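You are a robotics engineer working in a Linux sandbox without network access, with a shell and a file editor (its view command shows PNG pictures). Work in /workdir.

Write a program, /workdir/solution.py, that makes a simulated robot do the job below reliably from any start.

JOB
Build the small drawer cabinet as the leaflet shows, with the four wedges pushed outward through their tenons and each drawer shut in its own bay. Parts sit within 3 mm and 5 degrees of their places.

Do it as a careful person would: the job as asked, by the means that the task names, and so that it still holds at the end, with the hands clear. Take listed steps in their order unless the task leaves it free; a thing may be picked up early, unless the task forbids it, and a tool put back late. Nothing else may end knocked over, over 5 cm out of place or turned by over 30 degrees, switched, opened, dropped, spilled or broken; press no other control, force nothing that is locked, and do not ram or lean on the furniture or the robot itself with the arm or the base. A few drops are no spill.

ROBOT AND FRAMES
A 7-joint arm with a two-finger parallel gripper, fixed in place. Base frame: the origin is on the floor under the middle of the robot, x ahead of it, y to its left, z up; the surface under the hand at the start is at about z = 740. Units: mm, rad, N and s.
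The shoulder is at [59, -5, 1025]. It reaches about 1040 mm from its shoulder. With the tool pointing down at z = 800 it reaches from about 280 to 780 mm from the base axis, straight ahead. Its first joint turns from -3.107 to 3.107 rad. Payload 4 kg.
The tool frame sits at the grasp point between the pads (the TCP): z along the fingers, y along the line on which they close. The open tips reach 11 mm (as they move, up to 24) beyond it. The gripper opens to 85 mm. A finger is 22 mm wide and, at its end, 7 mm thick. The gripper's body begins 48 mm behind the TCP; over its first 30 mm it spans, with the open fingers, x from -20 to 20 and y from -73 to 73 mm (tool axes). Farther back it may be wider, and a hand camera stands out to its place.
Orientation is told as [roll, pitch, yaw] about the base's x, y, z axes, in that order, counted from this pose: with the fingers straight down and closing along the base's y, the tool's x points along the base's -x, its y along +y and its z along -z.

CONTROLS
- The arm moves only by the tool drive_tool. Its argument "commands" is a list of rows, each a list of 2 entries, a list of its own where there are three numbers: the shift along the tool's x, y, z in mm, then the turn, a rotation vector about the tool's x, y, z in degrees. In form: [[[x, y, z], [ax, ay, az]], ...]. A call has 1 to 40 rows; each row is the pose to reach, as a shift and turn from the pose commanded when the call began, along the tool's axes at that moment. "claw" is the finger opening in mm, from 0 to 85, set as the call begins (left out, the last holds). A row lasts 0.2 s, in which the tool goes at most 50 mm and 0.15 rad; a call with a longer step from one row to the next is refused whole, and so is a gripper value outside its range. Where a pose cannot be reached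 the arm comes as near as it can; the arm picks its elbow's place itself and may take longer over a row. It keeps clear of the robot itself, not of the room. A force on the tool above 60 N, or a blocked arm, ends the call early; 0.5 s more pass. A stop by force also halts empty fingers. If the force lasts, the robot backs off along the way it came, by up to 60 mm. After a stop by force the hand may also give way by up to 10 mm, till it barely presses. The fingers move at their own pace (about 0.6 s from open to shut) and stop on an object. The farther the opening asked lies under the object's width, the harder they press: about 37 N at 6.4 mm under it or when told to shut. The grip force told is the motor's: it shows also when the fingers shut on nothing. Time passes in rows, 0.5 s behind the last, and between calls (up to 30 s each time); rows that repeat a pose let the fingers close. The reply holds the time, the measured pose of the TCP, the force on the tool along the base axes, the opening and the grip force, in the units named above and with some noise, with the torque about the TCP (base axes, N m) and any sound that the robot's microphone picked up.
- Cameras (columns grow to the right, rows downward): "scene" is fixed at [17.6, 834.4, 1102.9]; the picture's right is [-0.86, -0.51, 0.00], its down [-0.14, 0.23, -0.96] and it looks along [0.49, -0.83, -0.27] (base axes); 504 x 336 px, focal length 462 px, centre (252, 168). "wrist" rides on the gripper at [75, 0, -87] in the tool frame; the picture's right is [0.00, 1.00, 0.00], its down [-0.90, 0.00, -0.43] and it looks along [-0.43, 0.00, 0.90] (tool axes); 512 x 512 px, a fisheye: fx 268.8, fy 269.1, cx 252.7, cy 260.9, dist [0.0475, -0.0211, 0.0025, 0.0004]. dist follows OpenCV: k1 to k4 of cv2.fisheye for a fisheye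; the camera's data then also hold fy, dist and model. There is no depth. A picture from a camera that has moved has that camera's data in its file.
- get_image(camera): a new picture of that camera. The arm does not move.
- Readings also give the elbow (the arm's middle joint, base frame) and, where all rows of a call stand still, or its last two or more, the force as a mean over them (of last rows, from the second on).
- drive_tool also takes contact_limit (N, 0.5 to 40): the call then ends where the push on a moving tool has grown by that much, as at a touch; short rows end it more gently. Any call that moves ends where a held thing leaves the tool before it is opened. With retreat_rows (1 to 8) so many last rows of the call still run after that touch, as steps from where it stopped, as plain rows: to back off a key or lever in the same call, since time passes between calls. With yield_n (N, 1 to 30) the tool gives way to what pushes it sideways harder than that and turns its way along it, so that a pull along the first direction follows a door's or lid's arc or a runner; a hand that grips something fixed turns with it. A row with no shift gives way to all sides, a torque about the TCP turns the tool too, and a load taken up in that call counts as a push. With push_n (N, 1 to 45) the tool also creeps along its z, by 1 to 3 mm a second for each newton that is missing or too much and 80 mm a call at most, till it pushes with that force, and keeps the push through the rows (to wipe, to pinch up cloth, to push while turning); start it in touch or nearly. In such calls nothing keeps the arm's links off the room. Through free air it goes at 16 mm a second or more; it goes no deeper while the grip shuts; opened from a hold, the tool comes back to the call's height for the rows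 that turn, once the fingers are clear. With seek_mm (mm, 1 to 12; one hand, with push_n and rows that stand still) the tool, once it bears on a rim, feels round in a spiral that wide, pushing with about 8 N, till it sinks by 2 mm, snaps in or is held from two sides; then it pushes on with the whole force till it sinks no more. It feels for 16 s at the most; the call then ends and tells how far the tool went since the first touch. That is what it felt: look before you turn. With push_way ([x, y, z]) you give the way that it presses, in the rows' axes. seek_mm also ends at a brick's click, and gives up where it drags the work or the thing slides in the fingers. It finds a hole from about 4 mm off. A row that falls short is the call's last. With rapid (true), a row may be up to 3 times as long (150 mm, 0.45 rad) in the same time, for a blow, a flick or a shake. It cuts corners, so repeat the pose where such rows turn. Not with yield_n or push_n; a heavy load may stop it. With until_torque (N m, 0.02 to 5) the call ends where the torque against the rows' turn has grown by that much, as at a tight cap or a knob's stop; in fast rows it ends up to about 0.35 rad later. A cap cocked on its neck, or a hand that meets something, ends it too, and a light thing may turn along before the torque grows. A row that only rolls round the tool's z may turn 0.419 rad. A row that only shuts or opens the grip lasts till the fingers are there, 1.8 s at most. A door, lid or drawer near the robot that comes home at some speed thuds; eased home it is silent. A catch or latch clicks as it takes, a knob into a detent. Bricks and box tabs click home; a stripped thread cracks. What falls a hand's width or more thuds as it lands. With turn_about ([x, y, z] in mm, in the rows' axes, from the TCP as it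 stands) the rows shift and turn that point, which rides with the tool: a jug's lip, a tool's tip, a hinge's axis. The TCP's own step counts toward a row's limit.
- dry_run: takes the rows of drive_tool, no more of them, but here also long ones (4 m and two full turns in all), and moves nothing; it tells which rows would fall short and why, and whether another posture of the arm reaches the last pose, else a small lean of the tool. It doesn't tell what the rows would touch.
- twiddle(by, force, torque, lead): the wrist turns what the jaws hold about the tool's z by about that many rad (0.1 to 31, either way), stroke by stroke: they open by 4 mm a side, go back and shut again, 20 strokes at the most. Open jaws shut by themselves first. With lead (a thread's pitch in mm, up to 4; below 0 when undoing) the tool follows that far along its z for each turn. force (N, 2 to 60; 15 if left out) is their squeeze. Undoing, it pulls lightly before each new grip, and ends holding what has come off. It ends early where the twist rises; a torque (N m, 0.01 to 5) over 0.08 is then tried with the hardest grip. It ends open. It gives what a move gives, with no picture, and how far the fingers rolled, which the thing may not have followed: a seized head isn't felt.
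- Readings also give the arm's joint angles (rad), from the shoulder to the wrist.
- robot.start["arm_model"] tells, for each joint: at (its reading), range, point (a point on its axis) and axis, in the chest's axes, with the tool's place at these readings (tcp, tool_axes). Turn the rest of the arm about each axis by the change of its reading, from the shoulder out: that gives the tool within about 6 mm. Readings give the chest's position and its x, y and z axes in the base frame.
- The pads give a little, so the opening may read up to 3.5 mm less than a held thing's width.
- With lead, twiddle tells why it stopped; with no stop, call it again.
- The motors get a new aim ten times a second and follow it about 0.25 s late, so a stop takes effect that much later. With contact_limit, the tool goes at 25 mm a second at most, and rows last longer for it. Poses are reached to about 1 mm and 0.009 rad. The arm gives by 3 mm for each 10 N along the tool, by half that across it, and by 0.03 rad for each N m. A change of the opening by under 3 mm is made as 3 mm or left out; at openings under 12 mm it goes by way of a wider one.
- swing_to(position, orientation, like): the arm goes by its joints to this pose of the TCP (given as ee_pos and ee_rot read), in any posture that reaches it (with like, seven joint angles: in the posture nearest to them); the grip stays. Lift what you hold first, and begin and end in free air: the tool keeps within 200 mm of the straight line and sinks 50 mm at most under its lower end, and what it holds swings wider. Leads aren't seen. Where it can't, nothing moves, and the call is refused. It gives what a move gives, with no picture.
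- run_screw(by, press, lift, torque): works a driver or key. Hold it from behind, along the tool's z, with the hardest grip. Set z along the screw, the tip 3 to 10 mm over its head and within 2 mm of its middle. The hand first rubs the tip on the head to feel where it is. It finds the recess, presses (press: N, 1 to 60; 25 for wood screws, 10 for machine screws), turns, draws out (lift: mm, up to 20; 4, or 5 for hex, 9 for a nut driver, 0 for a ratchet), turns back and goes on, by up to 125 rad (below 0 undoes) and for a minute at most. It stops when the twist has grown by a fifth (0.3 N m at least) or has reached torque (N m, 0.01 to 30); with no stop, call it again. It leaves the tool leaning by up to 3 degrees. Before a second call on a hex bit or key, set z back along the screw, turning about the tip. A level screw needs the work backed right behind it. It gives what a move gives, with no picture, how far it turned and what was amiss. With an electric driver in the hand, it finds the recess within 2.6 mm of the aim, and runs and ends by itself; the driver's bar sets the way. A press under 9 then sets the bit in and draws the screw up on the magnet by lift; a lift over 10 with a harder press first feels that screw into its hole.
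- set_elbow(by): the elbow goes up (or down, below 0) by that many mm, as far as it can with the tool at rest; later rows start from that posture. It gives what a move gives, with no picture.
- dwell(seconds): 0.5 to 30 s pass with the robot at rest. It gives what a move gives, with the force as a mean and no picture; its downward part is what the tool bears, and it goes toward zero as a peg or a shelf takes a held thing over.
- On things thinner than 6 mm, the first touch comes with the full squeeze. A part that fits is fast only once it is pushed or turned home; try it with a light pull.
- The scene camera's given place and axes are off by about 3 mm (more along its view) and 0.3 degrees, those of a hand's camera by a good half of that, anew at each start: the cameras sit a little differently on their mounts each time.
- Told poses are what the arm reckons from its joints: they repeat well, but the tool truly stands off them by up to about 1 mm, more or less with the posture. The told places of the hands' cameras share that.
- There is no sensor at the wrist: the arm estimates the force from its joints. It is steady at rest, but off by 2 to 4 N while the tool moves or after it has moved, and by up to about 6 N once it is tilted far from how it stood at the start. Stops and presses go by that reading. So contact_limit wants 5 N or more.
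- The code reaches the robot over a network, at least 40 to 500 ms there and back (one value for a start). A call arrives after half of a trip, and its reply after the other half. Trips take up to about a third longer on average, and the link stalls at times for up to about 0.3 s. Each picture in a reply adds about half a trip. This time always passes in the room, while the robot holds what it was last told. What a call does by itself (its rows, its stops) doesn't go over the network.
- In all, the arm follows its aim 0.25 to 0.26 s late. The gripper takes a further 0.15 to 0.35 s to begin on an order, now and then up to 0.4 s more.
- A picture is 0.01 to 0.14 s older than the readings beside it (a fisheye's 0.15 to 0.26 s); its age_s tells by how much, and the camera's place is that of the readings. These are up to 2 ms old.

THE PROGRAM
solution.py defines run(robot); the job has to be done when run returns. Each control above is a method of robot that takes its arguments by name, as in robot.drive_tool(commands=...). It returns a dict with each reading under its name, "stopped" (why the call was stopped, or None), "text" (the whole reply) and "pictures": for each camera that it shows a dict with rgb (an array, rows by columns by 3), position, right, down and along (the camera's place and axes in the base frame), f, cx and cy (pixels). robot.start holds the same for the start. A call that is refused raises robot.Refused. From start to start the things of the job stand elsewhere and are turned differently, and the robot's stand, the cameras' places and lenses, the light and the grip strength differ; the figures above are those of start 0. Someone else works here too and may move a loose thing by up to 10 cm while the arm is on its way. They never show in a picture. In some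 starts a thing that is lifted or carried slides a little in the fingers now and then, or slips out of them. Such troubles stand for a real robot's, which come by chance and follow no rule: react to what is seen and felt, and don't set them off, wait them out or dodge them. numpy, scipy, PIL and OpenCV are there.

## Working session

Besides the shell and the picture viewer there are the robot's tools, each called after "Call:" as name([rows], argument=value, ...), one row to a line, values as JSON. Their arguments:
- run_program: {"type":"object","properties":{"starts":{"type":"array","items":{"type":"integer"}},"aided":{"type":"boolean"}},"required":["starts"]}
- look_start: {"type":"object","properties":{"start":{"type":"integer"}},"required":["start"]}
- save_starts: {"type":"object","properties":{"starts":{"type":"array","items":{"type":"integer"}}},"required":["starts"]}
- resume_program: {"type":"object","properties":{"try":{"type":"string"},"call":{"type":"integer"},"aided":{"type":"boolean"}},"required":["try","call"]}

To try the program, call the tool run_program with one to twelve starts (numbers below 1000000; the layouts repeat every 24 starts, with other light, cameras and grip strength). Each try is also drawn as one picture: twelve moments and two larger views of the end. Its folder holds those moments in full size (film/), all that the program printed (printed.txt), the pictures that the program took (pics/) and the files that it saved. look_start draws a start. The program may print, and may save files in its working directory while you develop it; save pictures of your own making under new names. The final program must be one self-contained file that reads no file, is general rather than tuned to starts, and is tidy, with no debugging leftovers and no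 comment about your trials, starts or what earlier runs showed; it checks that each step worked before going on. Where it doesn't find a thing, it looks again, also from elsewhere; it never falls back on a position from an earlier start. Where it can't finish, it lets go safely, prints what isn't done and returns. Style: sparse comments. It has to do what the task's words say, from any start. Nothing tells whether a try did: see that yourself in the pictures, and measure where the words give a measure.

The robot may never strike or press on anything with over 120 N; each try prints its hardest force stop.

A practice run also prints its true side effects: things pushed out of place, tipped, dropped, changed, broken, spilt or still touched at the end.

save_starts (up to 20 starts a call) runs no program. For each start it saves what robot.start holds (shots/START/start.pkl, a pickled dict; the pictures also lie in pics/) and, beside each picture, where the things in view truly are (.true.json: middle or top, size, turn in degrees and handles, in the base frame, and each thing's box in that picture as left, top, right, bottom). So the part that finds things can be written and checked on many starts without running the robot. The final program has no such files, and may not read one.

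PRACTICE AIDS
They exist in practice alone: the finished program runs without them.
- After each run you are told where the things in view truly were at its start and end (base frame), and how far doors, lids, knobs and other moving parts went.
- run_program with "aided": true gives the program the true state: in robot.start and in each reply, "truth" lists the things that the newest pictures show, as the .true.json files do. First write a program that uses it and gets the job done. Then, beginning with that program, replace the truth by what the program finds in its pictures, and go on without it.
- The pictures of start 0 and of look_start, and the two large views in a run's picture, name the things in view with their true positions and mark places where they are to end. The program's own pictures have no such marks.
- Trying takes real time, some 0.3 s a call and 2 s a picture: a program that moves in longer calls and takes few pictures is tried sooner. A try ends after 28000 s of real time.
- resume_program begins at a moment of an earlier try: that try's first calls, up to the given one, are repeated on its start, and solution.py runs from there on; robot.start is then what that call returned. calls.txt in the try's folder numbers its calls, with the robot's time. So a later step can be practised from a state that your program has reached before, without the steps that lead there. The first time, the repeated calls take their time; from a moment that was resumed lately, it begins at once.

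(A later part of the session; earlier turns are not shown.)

```bash
cd /workdir && wc -l src/* && cat src/a_geom.py src/b_see.py
```

```text
  318 src/a_geom.py
  220 src/b_see.py
  131 src/c_find.py
  231 src/d_arm.py
  247 src/e_plan.py
  268 src/f_hand.py
  167 src/g_job.py
 1582 total
"""Builds the small drawer cabinet: plinth, sides, back, dividers, shelves, top, wedges, drawers."""
import functools
import itertools
from collections import namedtuple

import cv2
import numpy as np
from scipy.spatial.transform import Rotation

TABLE = 740.0
X, Y, Z = np.eye(3)
DOWN = np.diag([1.0, -1.0, -1.0])
READ_ZERO = np.diag([-1.0, 1.0, -1.0])
UPPER_ARM, FOREARM = 420.8, 314.4


# ---------------------------------------------------------------- geometry

def spin(vector):
    return Rotation.from_rotvec(vector).as_matrix()


def frame(pos=(0, 0, 0), yaw=0.0, rot=None):
    T = np.eye(4)
    T[:3, :3] = spin(Z * np.radians(yaw)) if rot is None else rot
    T[:3, 3] = pos
    return T


def inv(T):
    return frame(-T[:3, :3].T @ T[:3, 3], rot=T[:3, :3].T)


def apply(T, points):
    return np.asarray(points, float) @ T[:3, :3].T + T[:3, 3]


def shifted(T, shift):
    return frame(T[:3, 3] + shift, rot=T[:3, :3])


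def nudged(T, step, pivot=(0, 0, 0)):
    """T moved by a shift and a rotation vector along its own axes, about a point of its own."""
    R = spin(step[3:6])
    return T @ frame(np.add(step[:3], pivot) - R @ pivot, rot=R)


def yaw_of(T):
    return np.degrees(np.arctan2(T[1, 0], T[0, 0]))


def lean_of(T):
    return np.degrees(np.arccos(np.clip(T[2, 2], -1, 1)))


def apart(A, B, point=(0, 0, 0)):
    turn = Rotation.from_matrix(A[:3, :3].T @ B[:3, :3]).magnitude()
    return np.linalg.norm(apply(A, point) - apply(B, point)), np.degrees(turn)


def unit(v):
    return v / (np.linalg.norm(v, axis=-1, keepdims=True) + 1e-12)


def wrap(a):
    return (a + np.pi) % (2 * np.pi) - np.pi


def grid(*axes):
    return np.stack(np.meshgrid(*axes, indexing='ij'), -1).reshape(-1, len(axes)).astype(float)


def span(lo, hi, step):
    return np.linspace(lo, hi, int(np.ceil((hi - lo) / step - 1e-6)) + 1)


class Boxes:
    """Oriented boxes, each given as (frame, (x0, x1, y0, y1, z0, z1))."""

    def __init__(self, items):
        limits = np.array([b for _, b in items], float).reshape(-1, 3, 2)
        frames = np.array([T for T, _ in items]).reshape(-1, 4, 4)
        self.axes = frames[:, :3, :3]
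        self.half = (limits[:, :, 1] - limits[:, :, 0]) / 2
        self.mid = np.einsum('nij,nj->ni', self.axes, limits.mean(2)) + frames[:, :3, 3]

    def local(self, points, pick=slice(None)):
        return (points[None] - self.mid[pick, None]) @ self.axes[pick]

    def distance(self, points, pick=slice(None)):
        q = np.abs(self.local(points, pick)) - self.half[pick, None]
        return np.sqrt((np.maximum(q, 0) ** 2).sum(-1)) + np.minimum(q.max(-1), 0)

    def clearance(self, balls, enough=30.0):
        """The smallest gap to balls given as rows of x, y, z, radius."""
        best = enough
        for chunk in np.array_split(balls, max(1, len(balls) // 300)):
            mid = chunk[:, :3].mean(0)
            reach = (np.linalg.norm(chunk[:, :3] - mid, axis=1) + chunk[:, 3]).max()
            pick = self.distance(mid[None])[:, 0] < reach + best
            if pick.any():
                best = min(best, (self.distance(chunk[:, :3], pick) - chunk[:, 3]).min())
        return best

    def hide(self, eye, points, grow=-0.25):
        """Which points can't be seen from the eye."""
        if not len(self.mid) or not len(points):
            return np.zeros(len(points), bool)
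        origin = self.local(eye[None])
        way = self.local(points) - origin + 1e-9
        half = self.half[:, None] + grow
        a, b = (-half - origin) / way, (half - origin) / way
        enter, leave = np.minimum(a, b).max(-1), np.maximum(a, b).min(-1)
        return ((enter < leave) & (enter < 1) & (leave > 0)).any(0)


# ---------------------------------------------------------------- the gripper

def finger_joints(gap):
    """In the tool's y, z: the pivots and ends of one finger's links, and how far its tip reaches."""
    a = np.arcsin((gap / 2 - 5.5) / 57)
    pivot, crank = np.array([12.7, -77.5]), np.array([30.6, -84.0])
    knuckle = pivot + 57 * np.array([np.sin(a), np.cos(a)])
    outer = crank + 32.5 * np.array([np.cos(0.5 - a), np.sin(0.5 - a)])
    return pivot, knuckle, knuckle + (19.5, -5), outer, crank, knuckle[1] + 45


def tip_reach(gap):
    return finger_joints(gap)[-1]


def finger_links(gap):
    """Bars of one finger: two ends in y, z, half the thickness and half the width."""
    pivot, knuckle, heel, outer, crank, tip = finger_joints(gap)
    face = gap / 2
    return [((face + 3.25, tip - 3.25), (face + 3.25, tip - 34), 3.25, 11),
            ((face + 9.5, tip - 10), (face + 9.5, tip - 42), 3.5, 7.5),
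            (knuckle, pivot, 6.5, 19), (knuckle, heel, 6.5, 14), (heel, outer, 7, 14), (outer, crank, 8, 8)]


@functools.lru_cache(None)
def gripper_balls(gap):
    balls = []
    for a, b, r, width in finger_links(gap):
        steps = span(0, 1, 1.7 * r / np.linalg.norm(np.subtract(b, a)))
        for t, x in grid(steps, span(r - width, width - r, 1.9 * r)):
            y, z = np.add(a, t * np.subtract(b, a))
            balls += [(x, y, z, r), (x, -y, z, r)]
    balls += [(x, y, -62, 11) for x in (-8, 8) for y in (-12, 0, 12)]
    balls += [(0, y, -85, 20) for y in (-23, 0, 23)]
    balls += [(26 * np.cos(a), 26 * np.sin(a), -115, 14) for a in np.arange(10) * np.pi / 5]
    balls += [(0, 0, -z, 42) for z in range(140, 330, 25)]
    balls += [(-45, y, -z, 12) for y in (-9, 9) for z in (94, 107, 120)]
    balls += [(x, y, z, 10) for x, z in ((74, -102), (87, -97), (80, -114), (93, -109)) for y in (-6, 6)]
    balls += [(55, 0, -120, 11)] + [(x, y, -150, 21) for x in (52, 80) for y in (-27, 0, 27)]
    return np.array(balls, float)


# ---------------------------------------------------------------- the parts

class Shape:
    """Solid boxes and sampled edges. A pale edge is brighter on its face's side."""

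    def __init__(self, *boxes, step=4.0):
        self.boxes, self.step, self.samples = list(boxes), step, np.zeros((0, 13))
        self.limits = np.array(boxes, float).reshape(-1, 3, 2)
        self.lo, self.hi = self.limits[:, :, 0].min(0), self.limits[:, :, 1].max(0)
        self.middle = (self.lo + self.hi) / 2

    def edge(self, a, b, normal, pale=False):
        """Seen from outside, the face lies to the left of the way from a to b."""
        a, b = np.array(a, float), np.array(b, float)
        length = np.linalg.norm(b - a)
        count = max(2, round(length / self.step))
        along = unit(b - a)
        rest = np.r_[along, np.cross(along, normal), normal, pale]
        ends = min(1.5, length / 4) / length
        rows = [np.r_[a + t * (b - a), rest] for t in np.linspace(ends, 1 - ends, count)]
        self.samples = np.vstack([self.samples, rows])

    def face(self, points, normal, pale=False, hole=False, skip=()):
        points = np.array(points, float)
        following = np.roll(points, -1, 0)
        forward = (np.cross(points, following).sum(0) @ normal > 0) != hole
        for k, (a, b) in enumerate(zip(points, following)):
            if k not in skip:
                self.edge(*((a, b) if forward else (b, a)), normal, pale)

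    def flat(self, x0, x1, y0, y1, z, **how):
        self.face([(x0, y0, z), (x1, y0, z), (x1, y1, z), (x0, y1, z)], Z, **how)

    def prism(self, profile, x0, x1, skip=()):
        """A profile in y, z, given anticlockwise, drawn out along x."""
        for x, normal in ((x0, -X), (x1, X)):
            self.face([(x, *p) for p in profile], normal, skip=skip)
        for k, (a, b) in enumerate(zip(profile, profile[1:] + profile[:1])):
            if k not in skip:
                normal = unit(np.array([0.0, b[1] - a[1], a[0] - b[0]]))
                self.face([(x0, *a), (x1, *a), (x1, *b), (x0, *b)], normal)

    def block(self, x0, x1, y0, y1, z0, z1, skip=()):
        self.prism([(y0, z0), (y1, z0), (y1, z1), (y0, z1)], x0, x1, skip)

    @functools.lru_cache(None)
    def balls(self):
        balls = []
        for limits in self.limits:
            r = min(6.0, np.ptp(limits, axis=1).min() / 2)
            centres = grid(*[span(lo + r, hi - r, 16) for lo, hi in limits])
            balls.append(np.c_[centres, np.full(len(centres), r)])
        return np.vstack(balls)


def joined(pieces):
    """One shape from pieces given as (shape, frame), turned by right angles only."""
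    s = Shape(*[np.sort(apply(T, np.reshape(box, (3, 2)).T), 0).T.ravel() for shape, T in pieces for box in shape.boxes])
    for shape, T in pieces:
        rows = shape.samples.copy()
        rows[:, :12] = (rows[:, :12].reshape(-1, 3) @ T[:3, :3].T).reshape(-1, 12)
        rows[:, :3] += T[:3, 3]
        s.samples = np.vstack([s.samples, rows])
    return s


def plinth_shape():
    s = Shape((-125, 125, -55, 55, 0, 24))
    s.flat(-125, 125, -55, 55, 24, pale=True)
    for k in (-1, 1):
        s.flat(105 * k - 6.4, 105 * k + 6.4, -25.4, 25.4, 24, pale=True, hole=True)
        s.flat(34.5 * k - 4.9, 34.5 * k + 4.9, -38.9, 33.9, 24, pale=True, hole=True)
    return s


def side_shape(inward):
    """The origin lies between the shoulders; the grooved face looks along inward times x."""
    s = Shape((-6, 6, -45, 45, 0, 151.2), (-6, 6, -25, 25, -14, 0),
              (-6, 6, -33, -7, 151.2, 186), (-6, 6, 7, 33, 151.2, 186), step=5)
    half = [(25, -12), (25, 0), (45, 0), (45, 151.2), (33, 151.2), (33, 184), (7, 184), (7, 151.2)]
    s.prism(half + [(-y, z) for y, z in half[::-1]], -6, 6, skip=(5, 9, 15))
    for x, y in grid((-6, 6), (-20, 20)):
        s.face([(x, y - 5.4, 162.2), (x, y + 5.4, 162.2), (x, y + 5.4, 176), (x, y - 5.4, 176)], X * x / 6, hole=True)
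    for y0, y1, z0, z1 in ((-45, 33.6, 41.6, 51.4), (-45, 33.6, 96.6, 106.4), (33.6, 40.4, 0, 151.2)):
        corners = [(6 * inward, y, z) for y, z in ((y0, z0), (y1, z0), (y1, z1), (y0, z1))]
        s.face(corners, X * inward, hole=True, skip=(1, 3) if z0 else (0, 2))
    return s


def back_shape():
    s = Shape((-103.5, 103.5, -3, 3, 0, 151), step=6)
    s.block(-103.5, 103.5, -3, 3, 0.7, 150.6)
    return s


def divider_shape():
    s = Shape((-4.5, 4.5, -36, 36, 0, 49), step=3)
    s.block(-4.5, 4.5, -36, 36, 0.7, 48.3)
    return s


def shelf_shape():
    s = Shape((-103.5, 103.5, -39, 39, 0, 9), (-96, 96, -39, -33, 9, 23))
    for k in (-1, 1):
        corners = [(k * x, y, 9) for x, y in ((4.9, -33), (4.9, 33), (103.5, 33), (103.5, -39))]
        s.face(corners, Z, pale=True, skip=(1, 3))
        s.face([(k * x, y, 7.5) for x, y in ((7, 39), (100, 39), (100, 0))], Z, pale=True, skip=(1, 2))
    s.flat(-96, 96, -39, -33, 23)
    s.face([(-96, -39, 9), (96, -39, 9), (96, -39, 23), (-96, -39, 23)], -Y, skip=(0, 2))
    s.face([(-96, -33, 9), (96, -33, 9), (96, -33, 23), (-96, -33, 23)], Y, skip=(2,))
    s.edge((-103.5, -39, 0), (103.5, -39, 0), -Y)
    return s


def top_shape():
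    s = Shape((-125, 125, -55, 55, 0, 12), (-33, 33, -6, 6, 12, 44), (-22, 22, -6, 6, 44, 58))
    s.flat(-125, 125, -55, 55, 12, pale=True)
    for x, y in grid((-105, 105), (-20, 20)):
        s.flat(x - 6.4, x + 6.4, y - 13.4, y + 13.4, 12, pale=True, hole=True)
    return s


def wedge_shape():
    """The tip points along y."""
    s = Shape((-5, 5, -24, -8, 0, 14), (-5, 5, -8, 8, 0, 11.7), (-5, 5, 8, 24, 0, 8.5), step=2.5)
    s.face([(-5, 20, 9.6), (-5, -24, 16), (5, -24, 16), (5, 20, 9.6)], unit(np.array([0, 7, 48])), skip=(3,))
    s.face([(-5, -24, 0), (5, -24, 0), (5, -24, 16), (-5, -24, 16)], -Y, skip=(2,))
    s.edge((4, 24, 9), (-4, 24, 9), Z)
    s.edge((4, 23, 0.7), (-4, 23, 0.7), Y)
    for k in (-1, 1):
        s.face([(5 * k, y, z) for y, z in ((-24, 0), (20, 0), (20, 9.6), (-24, 16))], X * k, skip=(1, 2))
    return s


def drawer_shape():
    s = Shape((-29, -25, -39, 38, 0, 40), (25, 29, -39, 38, 0, 40), (-29, 29, -39, -33, 0, 40),
              (-28, 28, 35, 39, 0, 39), (-29, 29, -39, 38, 0, 4), (-6, 6, -55, -39, 11, 23), step=3)
    s.face([(-29, 35, 40), (-29, -39, 40), (29, -39, 40), (29, 35, 40)], Z, skip=(3,))
    s.flat(-25, 25, -33, 35, 40, hole=True)
    s.edge((27, 39, 38.6), (-27, 39, 38.6), Z)
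    for k in (-1, 1):
        s.face([(29 * k, y, z) for y, z in ((-39, 0), (37, 0), (37, 40), (-39, 40))], X * k, skip=(2,))
    s.face([(x, -39, z) for x, z in ((-29, 0), (29, 0), (29, 40), (-29, 40))], -Y, skip=(2,))
    return s


def stand_shape(length, width):
    s = Shape((-length / 2, length / 2, -width / 2, width / 2, 0, 24), step=6)
    s.flat(-length / 2, length / 2, -width / 2, width / 2, 24)
    return s


DRAWERS = ('blue drawer', 'red drawer', 'yellow drawer')
SHAPES = {'plinth': plinth_shape(), 'left side': side_shape(1), 'right side': side_shape(-1), 'back': back_shape(),
          'divider': divider_shape(), 'shelf': shelf_shape(), 'top': top_shape(), 'wedge': wedge_shape(),
          'rack': stand_shape(280, 104), 'holder': stand_shape(140, 40), **dict.fromkeys(DRAWERS, drawer_shape())}
STANDS = [('rack', frame()), ('holder', frame((295, 73, 0)))]
RACKED = [('left side', frame((-117, 0, 24))), ('right side', frame((-67, 0, 24))), ('back', frame((295, 73, 6))),
          *[('divider', frame((x, 0, 10))) for x in (-15, 29, 73, 117)]]
SHAPES['kit'] = joined([(SHAPES[kind], T) for kind, T in STANDS + RACKED])


# ---------------------------------------------------------------- pictures

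HAND_EYE = frame((75, 0, -86.9), rot=spin(-Y * np.arctan2(0.43, 0.9)) @ spin(Z * np.pi / 2))


def camera_pose(picture):
    axes = np.array([picture[k] for k in ('right', 'down', 'along')], float).T
    return frame(picture['position'], rot=Rotation.from_matrix(axes).as_matrix())


class View:
    """A picture of the hand camera. mount corrects the camera's told place."""

    def __init__(self, picture, hand_eye, gap, mount):
        self.lens = picture['f'], picture['fy'], picture['cx'], picture['cy'], np.asarray(picture['dist'])
        self.told = camera_pose(picture)
        self.tool, self.gap, self.mount = self.told @ inv(hand_eye), gap, mount
        self.rgb = np.asarray(picture['rgb'], np.float32)
        r, g, b = cv2.split(cv2.GaussianBlur(self.rgb, (0, 0), 0.6))
        self.tones = cv2.merge([(r + g + b) / 3, r - g, (r + g) / 2 - b])
        r, g, b = (np.log(cv2.GaussianBlur(c, (0, 0), 0.6) + 4) for c in (r, g, b))
        self.hues = cv2.merge([g, r - g, g - b])
        self.open = self.unmasked()

    @property
    def camera(self):
        return self.told @ self.mount

    @property
    def eye(self):
        return self.camera[:3, 3]

    def project(self, points):
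        fx, fy, cx, cy, k = self.lens
        c = apply(inv(self.camera), points)
        r = np.hypot(c[..., 0], c[..., 1]) + 1e-9
        t = np.minimum(np.arctan2(r, c[..., 2]), 1.5)
        t2 = t * t
        scale = t * (1 + t2 * (k[0] + t2 * (k[1] + t2 * (k[2] + t2 * k[3])))) / r
        return np.stack([cx + fx * scale * c[..., 0], cy + fy * scale * c[..., 1]], -1)

    def unmasked(self):
        """The pixels that neither the lens's rim nor the gripper covers."""
        mask = np.zeros(self.rgb.shape[:2], np.uint8)
        cv2.circle(mask, (round(self.lens[2]), round(self.lens[3])), 292, 1, -1)
        mask[:3], mask[-3:], mask[:, :3], mask[:, -3:] = 0, 0, 0, 0
        solids = [[(x, y, z) for x in (-20, 20) for y, z in ((-22, -50), (22, -50), (-45, -85), (45, -85))]]
        for a, b, r, width in finger_links(min(self.gap, 85)):
            along = unit(np.subtract(b, a)) * r
            across = np.array([along[1], -along[0]])
            ends = [end + k * across for end in (a - along, b + along) for k in (-1, 1)]
            solids += [[(x, side * y, z) for x in (-width, width) for y, z in ends] for side in (-1, 1)]
        return cv2.erode(self.paint(mask, apply(self.tool, solids)), np.ones((7, 7), np.uint8))

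    def paint(self, mask, solids):
        """Clears the mask where the solids show, each given by eight corners."""
        solids = solids[(apply(inv(self.camera), solids)[..., 2] > 0).any(1)]
        for uv in self.project((solids[:, :, None] + solids[:, None]).reshape(-1, 64, 3) / 2):
            cv2.fillConvexPoly(mask, cv2.convexHull(uv.round().astype(np.int32)), 0)
        return mask

    def beside(self, boxes):
        """The pixels that show none of the boxes."""
        solids = []
        for T, box in boxes:
            cuts = [span(lo - 1.5, hi + 1.5, 80) for lo, hi in np.reshape(box, (3, 2))]
            solids += [apply(T, grid(*piece)) for piece in itertools.product(*[zip(c, c[1:]) for c in cuts])]
        return self.paint(self.open.copy(), np.reshape(solids, (-1, 8, 3)))

    def sample(self, image, uv, smooth=True):
        flat = np.asarray(uv, np.float32).reshape(-1, 2)
        padded = np.vstack([flat, np.zeros((-len(flat) % 512, 2), np.float32)]).reshape(-1, 512, 2)
        out = cv2.remap(image, padded, None, cv2.INTER_LINEAR if smooth else cv2.INTER_NEAREST)
        return out.reshape(-1, *image.shape[2:])[:len(flat)].reshape(*uv.shape[:-1], *image.shape[2:])

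    def sees(self, points, solids):
        seen = self.sample(self.open, self.project(points), False) > 0
        seen[seen] = ~solids.hide(self.eye, points[seen])
        return seen


class Edges:
    """The edge strength across each visible edge sample of a shape, within reach pixels."""
    STEP = 0.5

    def __init__(self, view, shape, T, others, reach):
        self.view, s = view, shape.samples
        points = apply(T, s[:, :3])
        along, out, normal = (s[:, k:k + 3] @ T[:3, :3].T for k in (3, 6, 9))
        facing = (unit(view.eye - points) * normal).sum(1) > 0.06
        solids = Boxes([(T, b) for b in shape.boxes] + others)
        self.index = np.flatnonzero(facing)
        if len(self.index):
            self.index = self.index[view.sees(points[facing] + 0.1 * normal[facing], solids)]
        self.count = len(self.index)
        if not self.count:
            return
        self.points, along, out = points[self.index], along[self.index], out[self.index]
        self.uv = view.project(self.points)
        lens = np.stack([view.project(self.points + 0.1 * e) - self.uv for e in np.eye(3)], -1) * 10
        tangent = unit(np.einsum('nij,nj->ni', lens, along))
        across = tangent[:, ::-1] * (1, -1)
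        across *= np.sign(np.einsum('ni,nij,nj->n', across, lens, out))[:, None]
        self.across, self.pull = across, np.einsum('ni,nij->nj', across, lens)
        self.offsets = np.arange(-reach, reach + 0.01, self.STEP)
        wide = np.arange(-reach - 0.5, reach + 0.51, self.STEP)
        uv = self.uv[:, None] + wide[:, None] * across[:, None]
        tones = sum(view.sample(view.tones, uv + k * tangent[:, None]) for k in (-1.3, 0, 1.3)) / 3
        fall = tones[:, :-2] - tones[:, 2:]
        pale = s[self.index, 12:13] > 0
        strength = np.where(pale, fall[..., 0] + 0.5 * fall[..., 2],
                            np.sqrt((fall ** 2) @ (1.0, 2.0, 1.5)))
        self.strength = np.maximum(strength, 0) * view.sample(view.open, uv[:, 1:-1], False)
        self.level = 1.5 + 0.04 * tones[:, 1:-1, 0]

    def peaks(self):
        """For each offset: how much it counts as an edge, and the exact offset of that edge."""
        g = self.strength
        left, right = np.roll(g, 1, 1), np.roll(g, -1, 1)
        peak = (g >= left) & (g > right)
        peak[:, [0, -1]] = False
        exact = self.offsets + self.STEP * np.clip((right - left) / (2 * (2 * g - left - right) + 1e-6), -1, 1)
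        nearby = cv2.dilate(g.astype(np.float32), np.ones((1, 11), np.uint8))
        return peak * g ** 2 / (g ** 2 + self.level ** 2) * g / (nearby + 1e-6), exact

    def match(self, width):
        """The offset to the likeliest edge of each sample, and its weight."""
        worth, exact = self.peaks()
        worth = worth * np.exp(-0.5 * (exact / width) ** 2)
        best, rows = worth.argmax(1), np.arange(self.count)
        return exact[rows, best], worth[rows, best]

    def jacobian(self, T, pivot):
        arm = self.points - apply(T, pivot)
        return np.hstack([self.pull @ T[:3, :3], np.cross(arm, self.pull) @ T[:3, :3]])


def spread(x=0.0, y=0.0, z=0.0, rx=0.0, ry=0.0, rz=0.0):
    """How far a pose may be off along and about its own axes, in mm and degrees."""
    return np.r_[x, y, z, np.radians([rx, ry, rz])]


def edges_in(views, shape, T, others, reach):
    return [e for e in (Edges(v, shape, T, others, reach) for v in views) if e.count]


def search(views, shape, T, limits, others, pivot):
    """The best poses on a grid over the three loosest ways to move."""
    size = np.r_[1, 1, 1, np.full(3, np.linalg.norm(shape.hi - shape.lo) / 2)]
    loose = np.argsort(-limits * size)[:3]
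    found = edges_in(views, shape, T, others, 2)
    if not found:
        return []
    J = np.vstack([e.jacobian(T, pivot) for e in found])[:, loose]
    pixels = np.percentile(np.abs(J), 90, axis=0) * limits[loose]
    steps = grid(*[np.linspace(-1, 1, 2 * int(np.clip(np.ceil(p / 1.5), 1, 9)) + 1) for p in pixels])
    steps *= limits[loose]
    reach = int(np.clip(pixels.sum(), 4, 40))
    worth = np.vstack([e.peaks()[0] for e in edges_in(views, shape, T, others, reach)]).astype(np.float32)
    blur = max(2.0, pixels.max() / 5)
    worth = np.minimum(cv2.GaussianBlur(worth, (0, 1), blur) * blur * 2.5, 1)
    rows = np.arange(0, len(J), max(1, len(J) // 250))
    at = np.clip(np.rint((steps @ J[rows].T + reach) / Edges.STEP).astype(int), 0, worth.shape[1] - 1)
    score, poses = worth[rows, at].mean(1), []
    for _ in range(2):
        best = steps[score.argmax()]
        step = np.zeros(6)
        step[loose] = best
        poses.append(nudged(T, step, pivot))
        score[np.sqrt((((steps - best) @ J[rows].T) ** 2).mean(1)) < 3] = -1
    return poses


class Fit:
    """A shape's pose, refined until its edges lie on those in the pictures."""

    def __init__(self, views, shape, T, limits, others=(), pivot=None, coarse=True):
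        self.views, self.shape, self.others, self.limits = views, shape, list(others), limits
        self.pivot = shape.middle if pivot is None else np.array(pivot, float)
        self.prior = T
        starts = [T] + (search(views, shape, T, limits, self.others, self.pivot) if coarse else [])
        self.score, self.count, self.T, self.doubt = max((self.refine(s) for s in starts), key=lambda r: r[0])

    def refine(self, T):
        free = self.limits > 0
        stiff = 4 / self.limits[free] ** 2
        for width in (2.5, 1.8, 1.2, 0.9, 0.7):
            found = edges_in(self.views, self.shape, T, self.others, 6 if width > 1.5 else 4)
            if sum(e.count for e in found) < 8:
                return 0.0, 0, T, self.limits
            J = np.vstack([e.jacobian(T, self.pivot) for e in found])[:, free]
            offset, worth = np.hstack([e.match(width) for e in found])
            back = inv(T) @ self.prior
            home = np.r_[apply(back, self.pivot) - self.pivot, Rotation.from_matrix(back[:3, :3]).as_rotvec()]
            normal = J.T @ (J * worth[:, None]) + np.diag(stiff)
            step = np.zeros(6)
            step[free] = np.linalg.solve(normal, J.T @ (offset * worth) + stiff * home[free])
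            T = nudged(T, step, self.pivot)
        doubt = np.zeros(6)
        doubt[free] = np.sqrt(np.diag(np.linalg.inv(normal)))
        return worth.mean(), len(worth), T, doubt


def calibrate(views, shape, T, others):
    """Corrects the camera's mount, which the views share, from a flat part seen from several sides."""
    mount, total = views[0].mount, np.zeros(10)
    stiff = 1 / np.r_[50, 50, 0.7, 1, 2, 2, 3, 0.004, 0.004, 0.004] ** 2
    for width in (7, 5, 4, 3, 2, 1.5, 1, 1, 0.8):
        found = edges_in(views, shape, T, others, 12 if width > 2 else 5)
        J = np.vstack([np.hstack([e.jacobian(T, shape.middle)[:, [0, 1, 2, 5]],
                                  -e.jacobian(e.view.camera, (0, 0, 0))]) for e in found])
        offset, worth = np.hstack([e.match(width) for e in found])
        weight = worth * 0.2
        step = np.linalg.solve(J.T @ (J * weight[:, None]) + np.diag(stiff), J.T @ (offset * weight) - stiff * total)
        total += step
        T = nudged(T, np.r_[step[:3], 0, 0, step[3]], shape.middle)
        mount[:] = nudged(mount, step[4:])
    return T, min(e.match(1.0)[1].mean() for e in found)
```

```bash
cd /workdir && cat src/c_find.py src/d_arm.py
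```

```text
# ---------------------------------------------------------------- finding things

def table_hue(views):
    """The commonest colour where the table should be."""
    points = grid(span(-900, 900, 15), span(-900, 900, 15), [TABLE])
    points = points[np.abs(np.hypot(points[:, 0], points[:, 1]) - 680) < 220]
    hues = []
    for view in views:
        uv = view.project(points[np.linalg.norm(points - view.eye, axis=1) < 650])
        hues += list(view.sample(view.hues, uv)[view.sample(view.open, uv, False) > 0])
    hues = np.array(hues)
    tried = hues[::len(hues) // 150]
    alike = np.exp(-0.5 * (((tried[:, None] - hues) / (0.15, 0.03, 0.03)) ** 2).sum(-1))
    weight = alike[alike.sum(1).argmax()]
    return weight @ hues / weight.sum()


def likeness(colour, hues):
    """From -1 to 1, for hues taken against the table's: brightness, red over green, green over blue."""
    light, red, yellow = np.moveaxis(hues, -1, 0)
    tests = {'pale': [(yellow - 0.075) / 0.03, (light + yellow - 0.15) / 0.2, (0.21 - red) / 0.04],
             'brown': [(red - 0.14) / 0.04, (0.45 - red) / 0.08, (0.45 - yellow) / 0.1],
             'dark': [(red - 0.09) / 0.05, (0.5 - red) / 0.08, (0.25 - yellow) / 0.05, (0.3 - light) / 0.1],
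             'blue': [(-red - 0.04) / 0.05, (-yellow - 0.15) / 0.08],
             'red': [(red - 0.37) / 0.06, (0.35 - yellow) / 0.1],
             'yellow': [(yellow - 0.38) / 0.08],
             'brass': [(yellow - 0.25) / 0.15],
             'green': [(0.02 - red) / 0.08, (yellow - 0.1) / 0.05],
             'table': [(0.06 - np.abs(red)) / 0.02, (0.2 - np.abs(yellow)) / 0.02, (0.35 - light - yellow) / 0.1]}
    return np.clip(np.min(tests[colour], 0), -1, 1)


# colour, the outline's height, length and width, and the turns in which that outline looks the same
OUTLINES = {'kit': ('brown', 24, 280, 104, (0, 180)), 'plinth': ('pale', 24, 250, 110, (0, 180)),
            'top': ('pale', 12, 250, 110, (0,)), 'shelf': ('pale', 9, 207, 76, (0, 180)),
            'wedge': ('dark', 9, 12, 48, (0, 180)),
            **{name: (name.split()[0], 25, 62, 82, (0, 90, 180, 270)) for name in DRAWERS}}

# what shows a part's front: its colour, where it lies and which way it looks
MARKS = {'plinth': ('green', grid(span(-110, 110, 20), [-55], [11]), -Y),
         'shelf': ('brown', grid(span(-80, 80, 20), [-36], [23]), Z),
         **dict.fromkeys(DRAWERS, ('brass', grid((-2, 2), (-51, -48), [23.5]), Z))}


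class Finder:
    """Looks for things by their colours and outlines, and proves them by their edges."""

    def __init__(self, views):
        self.table = table_hue(views)

    def colour_at(self, views, colour, points, known):
        """The likeness at the points, mostly from the nearest view; 0 where none shows them."""
        total, weights = np.zeros(len(points)), np.full(len(points), 1e-4)
        for view in views:
            distance = np.linalg.norm(points - view.eye, axis=1)
            near = np.flatnonzero(distance < 760)
            if len(near):
                uv = view.project(points[near])
                weight = (400 / distance[near]) ** 6 * view.sample(view.beside(known), uv, False)
                total[near] += weight * likeness(colour, view.sample(view.hues, uv) - self.table)
                weights[near] += weight
        return total / weights

    def outlines(self, views, kind, area, known, count):
        colour, height, length, width, _ = OUTLINES[kind]
        T, (x0, x1, y0, y1) = area
        cell = float(np.clip(min(length, width) / 20, 2, 5))
        xs, ys = np.arange(x0, x1, cell), np.arange(y0, y1, cell)
        image = self.colour_at(views, colour, apply(T, grid(xs, ys, [height])), known)
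        image = np.maximum(image, 0).reshape(len(xs), len(ys)).astype(np.float32)
        reach = int(np.hypot(length, width) / 2 / cell) + 5
        offsets = grid(*[np.arange(-reach, reach + 1) * cell] * 2, [0])
        yaws, scores = np.arange(0, 180, 10 if length < 100 else 5), []
        for yaw in yaws:
            outside = (np.abs(apply(frame(yaw=-yaw), offsets)[:, :2]) - (length / 2, width / 2)).max(1)
            inner, ring = outside < -1, (outside > 2) & (outside < 10)
            kernel = (inner / inner.sum() - ring / ring.sum()).reshape(2 * reach + 1, -1)
            scores.append(cv2.filter2D(image, -1, kernel.astype(np.float32), borderType=cv2.BORDER_CONSTANT))
        best, turn, found = np.max(scores, 0), np.argmax(scores, 0), []
        for _ in range(count):
            i, j = np.unravel_index(best.argmax(), best.shape)
            if best[i, j] > 0.25:
                found.append((best[i, j], T @ frame((xs[i], ys[j], 0), yaws[turn[i, j]])))
            cv2.circle(best, (int(j), int(i)), int(0.75 * min(max(length, width), 100) / cell), -1, -1)
        return found

    def marked(self, views, kind, T, known):
        """From -1 to 1: how well the mark on the part's front agrees with this pose."""
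        if kind not in MARKS:
            return 0.0
        colour, points, normal = MARKS[kind]
        points, solids, votes = apply(T, points), Boxes([(T, b) for b in SHAPES[kind].boxes] + known), []
        for view in views:
            seen = points[view.sees(points, solids) & (unit(view.eye - points) @ T[:3, :3] @ normal > 0.18)]
            if len(seen):
                votes += list(likeness(colour, view.sample(view.hues, view.project(seen)) - self.table))
        return np.sum(votes) / (len(votes) + 2)

    def prove(self, views, kind, T, known, reach=12.0):
        """The best fit near a pose, in any of the turns that its outline leaves open."""
        shape, solids = SHAPES[kind], Boxes(known)
        corners = apply(T, grid(*np.linspace(shape.lo, shape.hi, 4).T[:2], [OUTLINES[kind][1]]))
        worth = [view.sees(corners, solids).mean() ** 2 / np.linalg.norm(view.eye - T[:3, 3]) for view in views]
        best = [views[k] for k in np.argsort(worth)[::-1][:3] if worth[k] >= 0.45 * max(worth)]
        limits = spread(reach, reach, 0, 0, 0, 14 if OUTLINES[kind][2] < 100 else 5)
        fits = [Fit(best, shape, T @ frame(yaw=turn), limits, known) for turn in OUTLINES[kind][4]]
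        merits = [fit.score + 0.15 * self.marked(views, kind, fit.T, known) for fit in fits]
        fit = fits[np.argmax(merits)]
        fit.lead = np.diff(sorted(merits + [0]))[-1]
        return fit

    def find(self, views, kind, area, known, tries=3):
        """The proven fits in an area, the likeliest first."""
        fits = [(worth, self.prove(views, kind, T, known)) for worth, T in self.outlines(views, kind, area, known, tries)]
        note('find', kind, [(round(float(w), 2), round(float(f.score), 2), f.count) for w, f in fits])  # dbg
        least = {'kit': (0, 0.33), 'plinth': (0.5, 0.5), 'top': (0.5, 0.55)}.get(kind, (0.6, 0.42))
        fits = [(worth + fit.score, fit) for worth, fit in fits if worth > least[0] and fit.score > least[1]]
        return [fit for _, fit in sorted(fits, key=lambda pair: -pair[0])]

    def leaflet(self, views, room, known):
        """Boxes for the board that leans at the back, slice by slice from where the bare table ends."""
        xs, ys, boxes = span(320, 840, 40), span(110, 450, 5), []
        bare = self.colour_at(views, 'table', apply(room, grid(xs, ys, [0])), known).reshape(len(xs), -1)
        for x, row in zip(xs, bare):
            covered = (np.convolve(row < -0.3, np.ones(14), 'valid') > 9) & (row[:-13] < -0.3)
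            if covered.any() or np.mean(row > 0.3) < 0.5:
                y = ys[covered.argmax()] if covered.any() else max(160, ys[row > 0.3].max(initial=0))
                boxes.append((room @ frame((x, y, 0), rot=spin(-X * np.pi / 6)), (-35, 35, 0, 170, 0, 310)))
        return boxes


# ---------------------------------------------------------------- the arm

class Trouble(Exception):
    """A step didn't work out."""


def tool_pose(x, y, z, heading, tilt):
    """The fingers close along a level line, and lean by tilt towards the heading of the camera's side."""
    c, s, ct, st = np.cos(heading), np.sin(heading), np.cos(tilt), np.sin(tilt)
    return np.array([[c * ct, s, c * st, x], [s * ct, -c, s * st, y], [st, 0, -ct, z], [0, 0, 0, 1]])


def tool_state(T):
    heading = np.arctan2(T[0, 1], -T[1, 1])
    return np.r_[T[:3, 3], heading, np.arctan2(T[0, 2] * np.cos(heading) + T[1, 2] * np.sin(heading), -T[2, 2])]


def line(A, B, step=35.0):
    """Poses from just after A up to B."""
    turn = Rotation.from_matrix(A[:3, :3].T @ B[:3, :3]).as_rotvec()
    count = int(max(1, np.ceil(apart(A, B)[0] / step), np.ceil(np.linalg.norm(turn) / 0.13)))
    return [frame(A[:3, 3] + t * (B - A)[:3, 3], rot=A[:3, :3] @ spin(turn * t))
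            for t in np.arange(1, count + 1) / count]


class Chain:
    """The joints. They follow a path as the arm does, by the least joint motion."""

    def __init__(self, start):
        model = start['arm_model']
        chest = frame(start['chest position'], rot=np.array(start['chest axes']).T)
        self.at, self.range = np.array(model['at']), np.array(model['range'])
        self.points, self.axes = apply(chest, model['point']), unit(np.array(model['axis']) @ chest[:3, :3].T)
        self.tool = chest @ frame(model['tcp'], rot=Rotation.from_matrix(np.array(model['tool_axes']).T).as_matrix())
        self.shoulder = np.r_[self.points[0, :2], self.points[1, 2]]
        self.hand = np.linalg.norm(self.points[5] - self.tool[:3, 3])
        self.range += np.outer([0.05, 0.05, 0.05, 0.03, 0.08, 0.04, 0], (1, -1))
        self.range[3, 0] = 0.22

    def forward(self, q):
        R, t, points, axes = np.eye(3), np.zeros(3), [], []
        for point, axis, turn in zip(self.points, self.axes, spin(self.axes * (q - self.at)[:, None])):
            points.append(R @ point + t)
            axes.append(R @ axis)
            R = R @ turn
            t = points[-1] - R @ point
        return frame(t, rot=R) @ self.tool, np.array(points), np.array(axes)

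    def follow(self, q, T):
        """The joints and their places at a nearby pose, or None where one comes to its end."""
        before = q
        for _ in range(6):
            now, points, axes = self.forward(q)
            error = np.r_[(T - now)[:3, 3] / 1000, Rotation.from_matrix(T[:3, :3] @ now[:3, :3].T).as_rotvec()]
            if np.abs(error).max() < 0.002:
                fine = (q >= self.range[:, 0]).all() and (q <= self.range[:, 1]).all()
                return (q, points) if fine and np.abs(q - before).max() < 0.7 else None
            J = np.hstack([np.cross(axes, now[:3, 3] - points) / 1000, axes]).T
            step = J.T @ np.linalg.solve(J @ J.T + 1e-6 * np.eye(6), error)
            if not self.range[6, 0] < q[6] + step[6] < self.range[6, 1]:
                J[:, 6] = 0
                step = J.T @ np.linalg.solve(J @ J.T + 1e-6 * np.eye(6), error)
            q = q + step
        return None

    def slack(self, T):
        """By how many mm the wrist lies within the arm's reach."""
        wrist = T[:3, 3] - self.hand * T[:3, 2] - self.shoulder
        d = np.linalg.norm(wrist)
        if not 250 < d < 728:
            return min(d - 250, 728 - d)
        bend = np.arccos((d * d + FOREARM ** 2 - UPPER_ARM ** 2) / (2 * d * FOREARM))
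        forearm = np.cos(bend) * wrist / d - np.sin(bend) * unit(Z - wrist * wrist[2] / d ** 2)
        return min(d - 250, 728 - d, 200 * (1.97 - np.arccos(np.clip(forearm @ T[:3, 2], -1, 1))))

    def polar(self, point):
        x, y = point[:2] - self.shoulder[:2]
        return np.hypot(x, y), np.arctan2(y, x)

    def place(self, radius, azimuth):
        return self.shoulder[:2] + radius * np.array([np.cos(azimuth), np.sin(azimuth)])


class Planner:
    """Finds a way for a body (balls in the tool's frame) among solids."""

    def __init__(self, chain, solids, body, step):
        self.chain, self.solids, self.body, self.step = chain, solids, body, step
        self.random = np.random.default_rng(0)

    def clearance(self, T, enough=30.0):
        return self.solids.clearance(np.c_[apply(T, self.body[:, :3]), self.body[:, 3]], enough)

    def posture(self, q, poses):
        """The joints after the poses, or None where the arm can't follow or its links come too near."""
        for T in poses:
            found = self.chain.follow(q, T)
            if found is None:
                return None
            q, points = found
            links = np.vstack([np.linspace(points[2], points[3], 3), np.linspace(points[3], points[5], 6)[1:]])
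            if self.solids.clearance(np.c_[links, np.full(len(links), 58.0)]) < 5:
                return None
        return q

    def sketch(self, a, b):
        """A random way between two states in radius, azimuth, height, heading and tilt."""
        pick, chance = self.random.uniform, lambda p: self.random.random() < p
        b = b.copy()
        if chance(0.35):
            b[3] -= 2 * np.pi * np.sign(b[3] - a[3] + 1e-9)
        height = pick(min(a[2], b[2]), max(1150, a[2], b[2]))
        rise, sink, out, back = a.copy(), b.copy(), a.copy(), b.copy()
        for lifted, via in ((rise, out), (sink, back)):
            via[2] = max(via[2], height) if chance(0.8) else height
            lifted[2] += (via[2] - lifted[2]) * self.random.choice([0, 1, pick()])
            if chance(0.5):
                via[0] = pick(340, 640)
            if chance(0.3):
                via[4] *= pick(-0.2, 0.6)
        if chance(0.5):
            out[3], back[3] = a[3] + np.sort(pick(0, 1, 2)) * (b[3] - a[3])
        if chance(0.2):
            out[1] += pick(-0.3, 0.3)
            back[1] += pick(-0.3, 0.3)
        return np.array([a, rise, out, back, sink, b])

    def lengths(self, way):
        d = np.diff(way, axis=0)
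        shift = np.sqrt(d[:, 0] ** 2 + (d[:, 1] * np.maximum(way[1:, 0], way[:-1, 0])) ** 2 + d[:, 2] ** 2)
        return np.ceil(np.maximum(shift / self.step, np.hypot(d[:, 3], d[:, 4]) / 0.13) - 1e-6).astype(int)

    def route(self, q, A, B, then=()):
        """Poses from A to B, from where the arm can go on through the poses then."""
        a, b = (np.r_[self.chain.polar(s), s[2:]] for s in (tool_state(A), tool_state(B)))
        b[3] = a[3] + wrap(b[3] - a[3])
        ways = [np.array([a, b])] + [self.sketch(a, b) for _ in range(500)]
        ways.sort(key=lambda way: self.lengths(way).sum())
        ends = [(T[:3, 3], T[:3, :3], self.clearance(T) - 1) for T in (A, B)]
        after = [T for P, Q in zip([B, *then], then) for T in line(P, Q)]
        for margin, wrist in ((22, 1.6), (10, 2.2), (5, 3.0)):
            followed = {}
            for way in ways:
                turn = round(way[-1, 3], 2)
                if followed.get(turn, 0) >= 14:
                    continue
                states = [s for p, r, n in zip(way, way[1:], self.lengths(way)) for s in np.linspace(p, r, n + 1)[1:]]
                poses = [tool_pose(*self.chain.place(*s[:2]), *s[2:]) for s in states[:-1]]
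                if self.blocked(poses, ends, margin):
                    continue
                poses = [T for P, Q in zip([A] + poses, poses + [B]) for T in line(P, Q, 48)]
                followed[turn] = followed.get(turn, 0) + 1
                last = self.posture(q, poses + after)
                if last is not None and abs(last[4]) < max(wrist, abs(q[4])):
                    return poses
        return None

    def blocked(self, poses, ends, margin):
        for k in self.random.permutation(len(poses)):
            T = poses[k]
            need = min(margin, *(gap + 0.12 * np.linalg.norm(T[:3, 3] - p) + 5 * np.abs(T[:3, :3] - R).max()
                                 for p, R, gap in ends))
            if self.chain.slack(T) < 0 or self.clearance(T, margin) < need:
                return True
        return False


class Arm:
    """The robot's controls, and the pose that it was last told to take (aim)."""

    def __init__(self, robot):
        self.robot, self.chain, self.mount = robot, Chain(robot.start), np.eye(4)
        self.read(robot.start)
        self.aim = self.tool
        hand_eye = inv(self.tool) @ camera_pose(robot.start['pictures']['wrist'])
        self.hand_eye = HAND_EYE if np.less(apart(hand_eye, HAND_EYE), (2.5, 0.6)).all() else hand_eye

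    def read(self, reply):
        self.tool = frame(reply['ee_pos'], rot=Rotation.from_euler('xyz', reply['ee_rot']).as_matrix() @ READ_ZERO)
        self.gap, self.q = reply['finger_gap'], np.array(reply['joint angles'])
        self.force, self.reply = np.array(reply['force']), reply

    def drive(self, poses, **options):
        """Goes through the poses and tells whether it got to the last."""
        for first in range(0, len(poses), 40):
            rows = [inv(self.aim) @ T for T in poses[first:first + 40]]
            commands = [[T[:3, 3].tolist(), Rotation.from_matrix(T[:3, :3]).as_rotvec(degrees=True).tolist()]
                        for T in rows]
            self.read(self.robot.drive_tool(commands=commands, **options))
            self.aim = self.aim @ rows[-1]
            shift, turn = apart(self.aim, self.tool)
            if self.reply['stopped'] or shift > 7 or turn > 4:
                note('stop', self.reply['stopped'], 'off %.1f %.1f' % (shift, turn), self.force, self.q)  # dbg
                self.aim = self.tool
                return False
        return True

    def settle(self):
        """In free air: draws the remembered aim towards the measured pose."""
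        step = inv(self.aim) @ self.tool
        self.aim = nudged(self.aim, 0.25 * np.r_[step[:3, 3], Rotation.from_matrix(step[:3, :3]).as_rotvec()])

    def glide(self, poses, **options):
        """Like drive, but it sets off and comes to rest gently."""
        def between(A, B, share):
            turn = Rotation.from_matrix(A[:3, :3].T @ B[:3, :3]).as_rotvec()
            return frame(A[:3, 3] + share * (B - A)[:3, 3], rot=A[:3, :3] @ spin(turn * share))
        poses = [between(self.aim, poses[0], 0.35)] + poses
        return self.drive(poses[:-1] + [between(*poses[-2:], 0.7)] + poses[-1:] * 2, **options)

    def move(self, T, step=30.0, **options):
        return self.glide(line(self.aim, T, step), **options)

    def claw(self, opening):
        self.drive([self.aim], claw=float(opening))

    def swing(self, T):
        """Goes to a high pose with the elbow up."""
        azimuth = self.chain.polar(T[:3, 3])[1]
        like = [azimuth, 0.35, 0, 1.4, 0, 1.4, wrap(tool_state(T)[3] - azimuth)]
        angles = Rotation.from_matrix(T[:3, :3] @ READ_ZERO).as_euler('xyz')
        self.read(self.robot.swing_to(position=T[:3, 3].tolist(), orientation=angles.tolist(),
                                      like=list(map(float, like))))
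        self.aim = T if apart(T, self.tool)[0] < 4 else self.tool

    def look(self):
        view = View(self.robot.get_image(camera='wrist')['pictures']['wrist'], self.hand_eye, self.gap, self.mount)
        self.tool = view.tool
        return view
```

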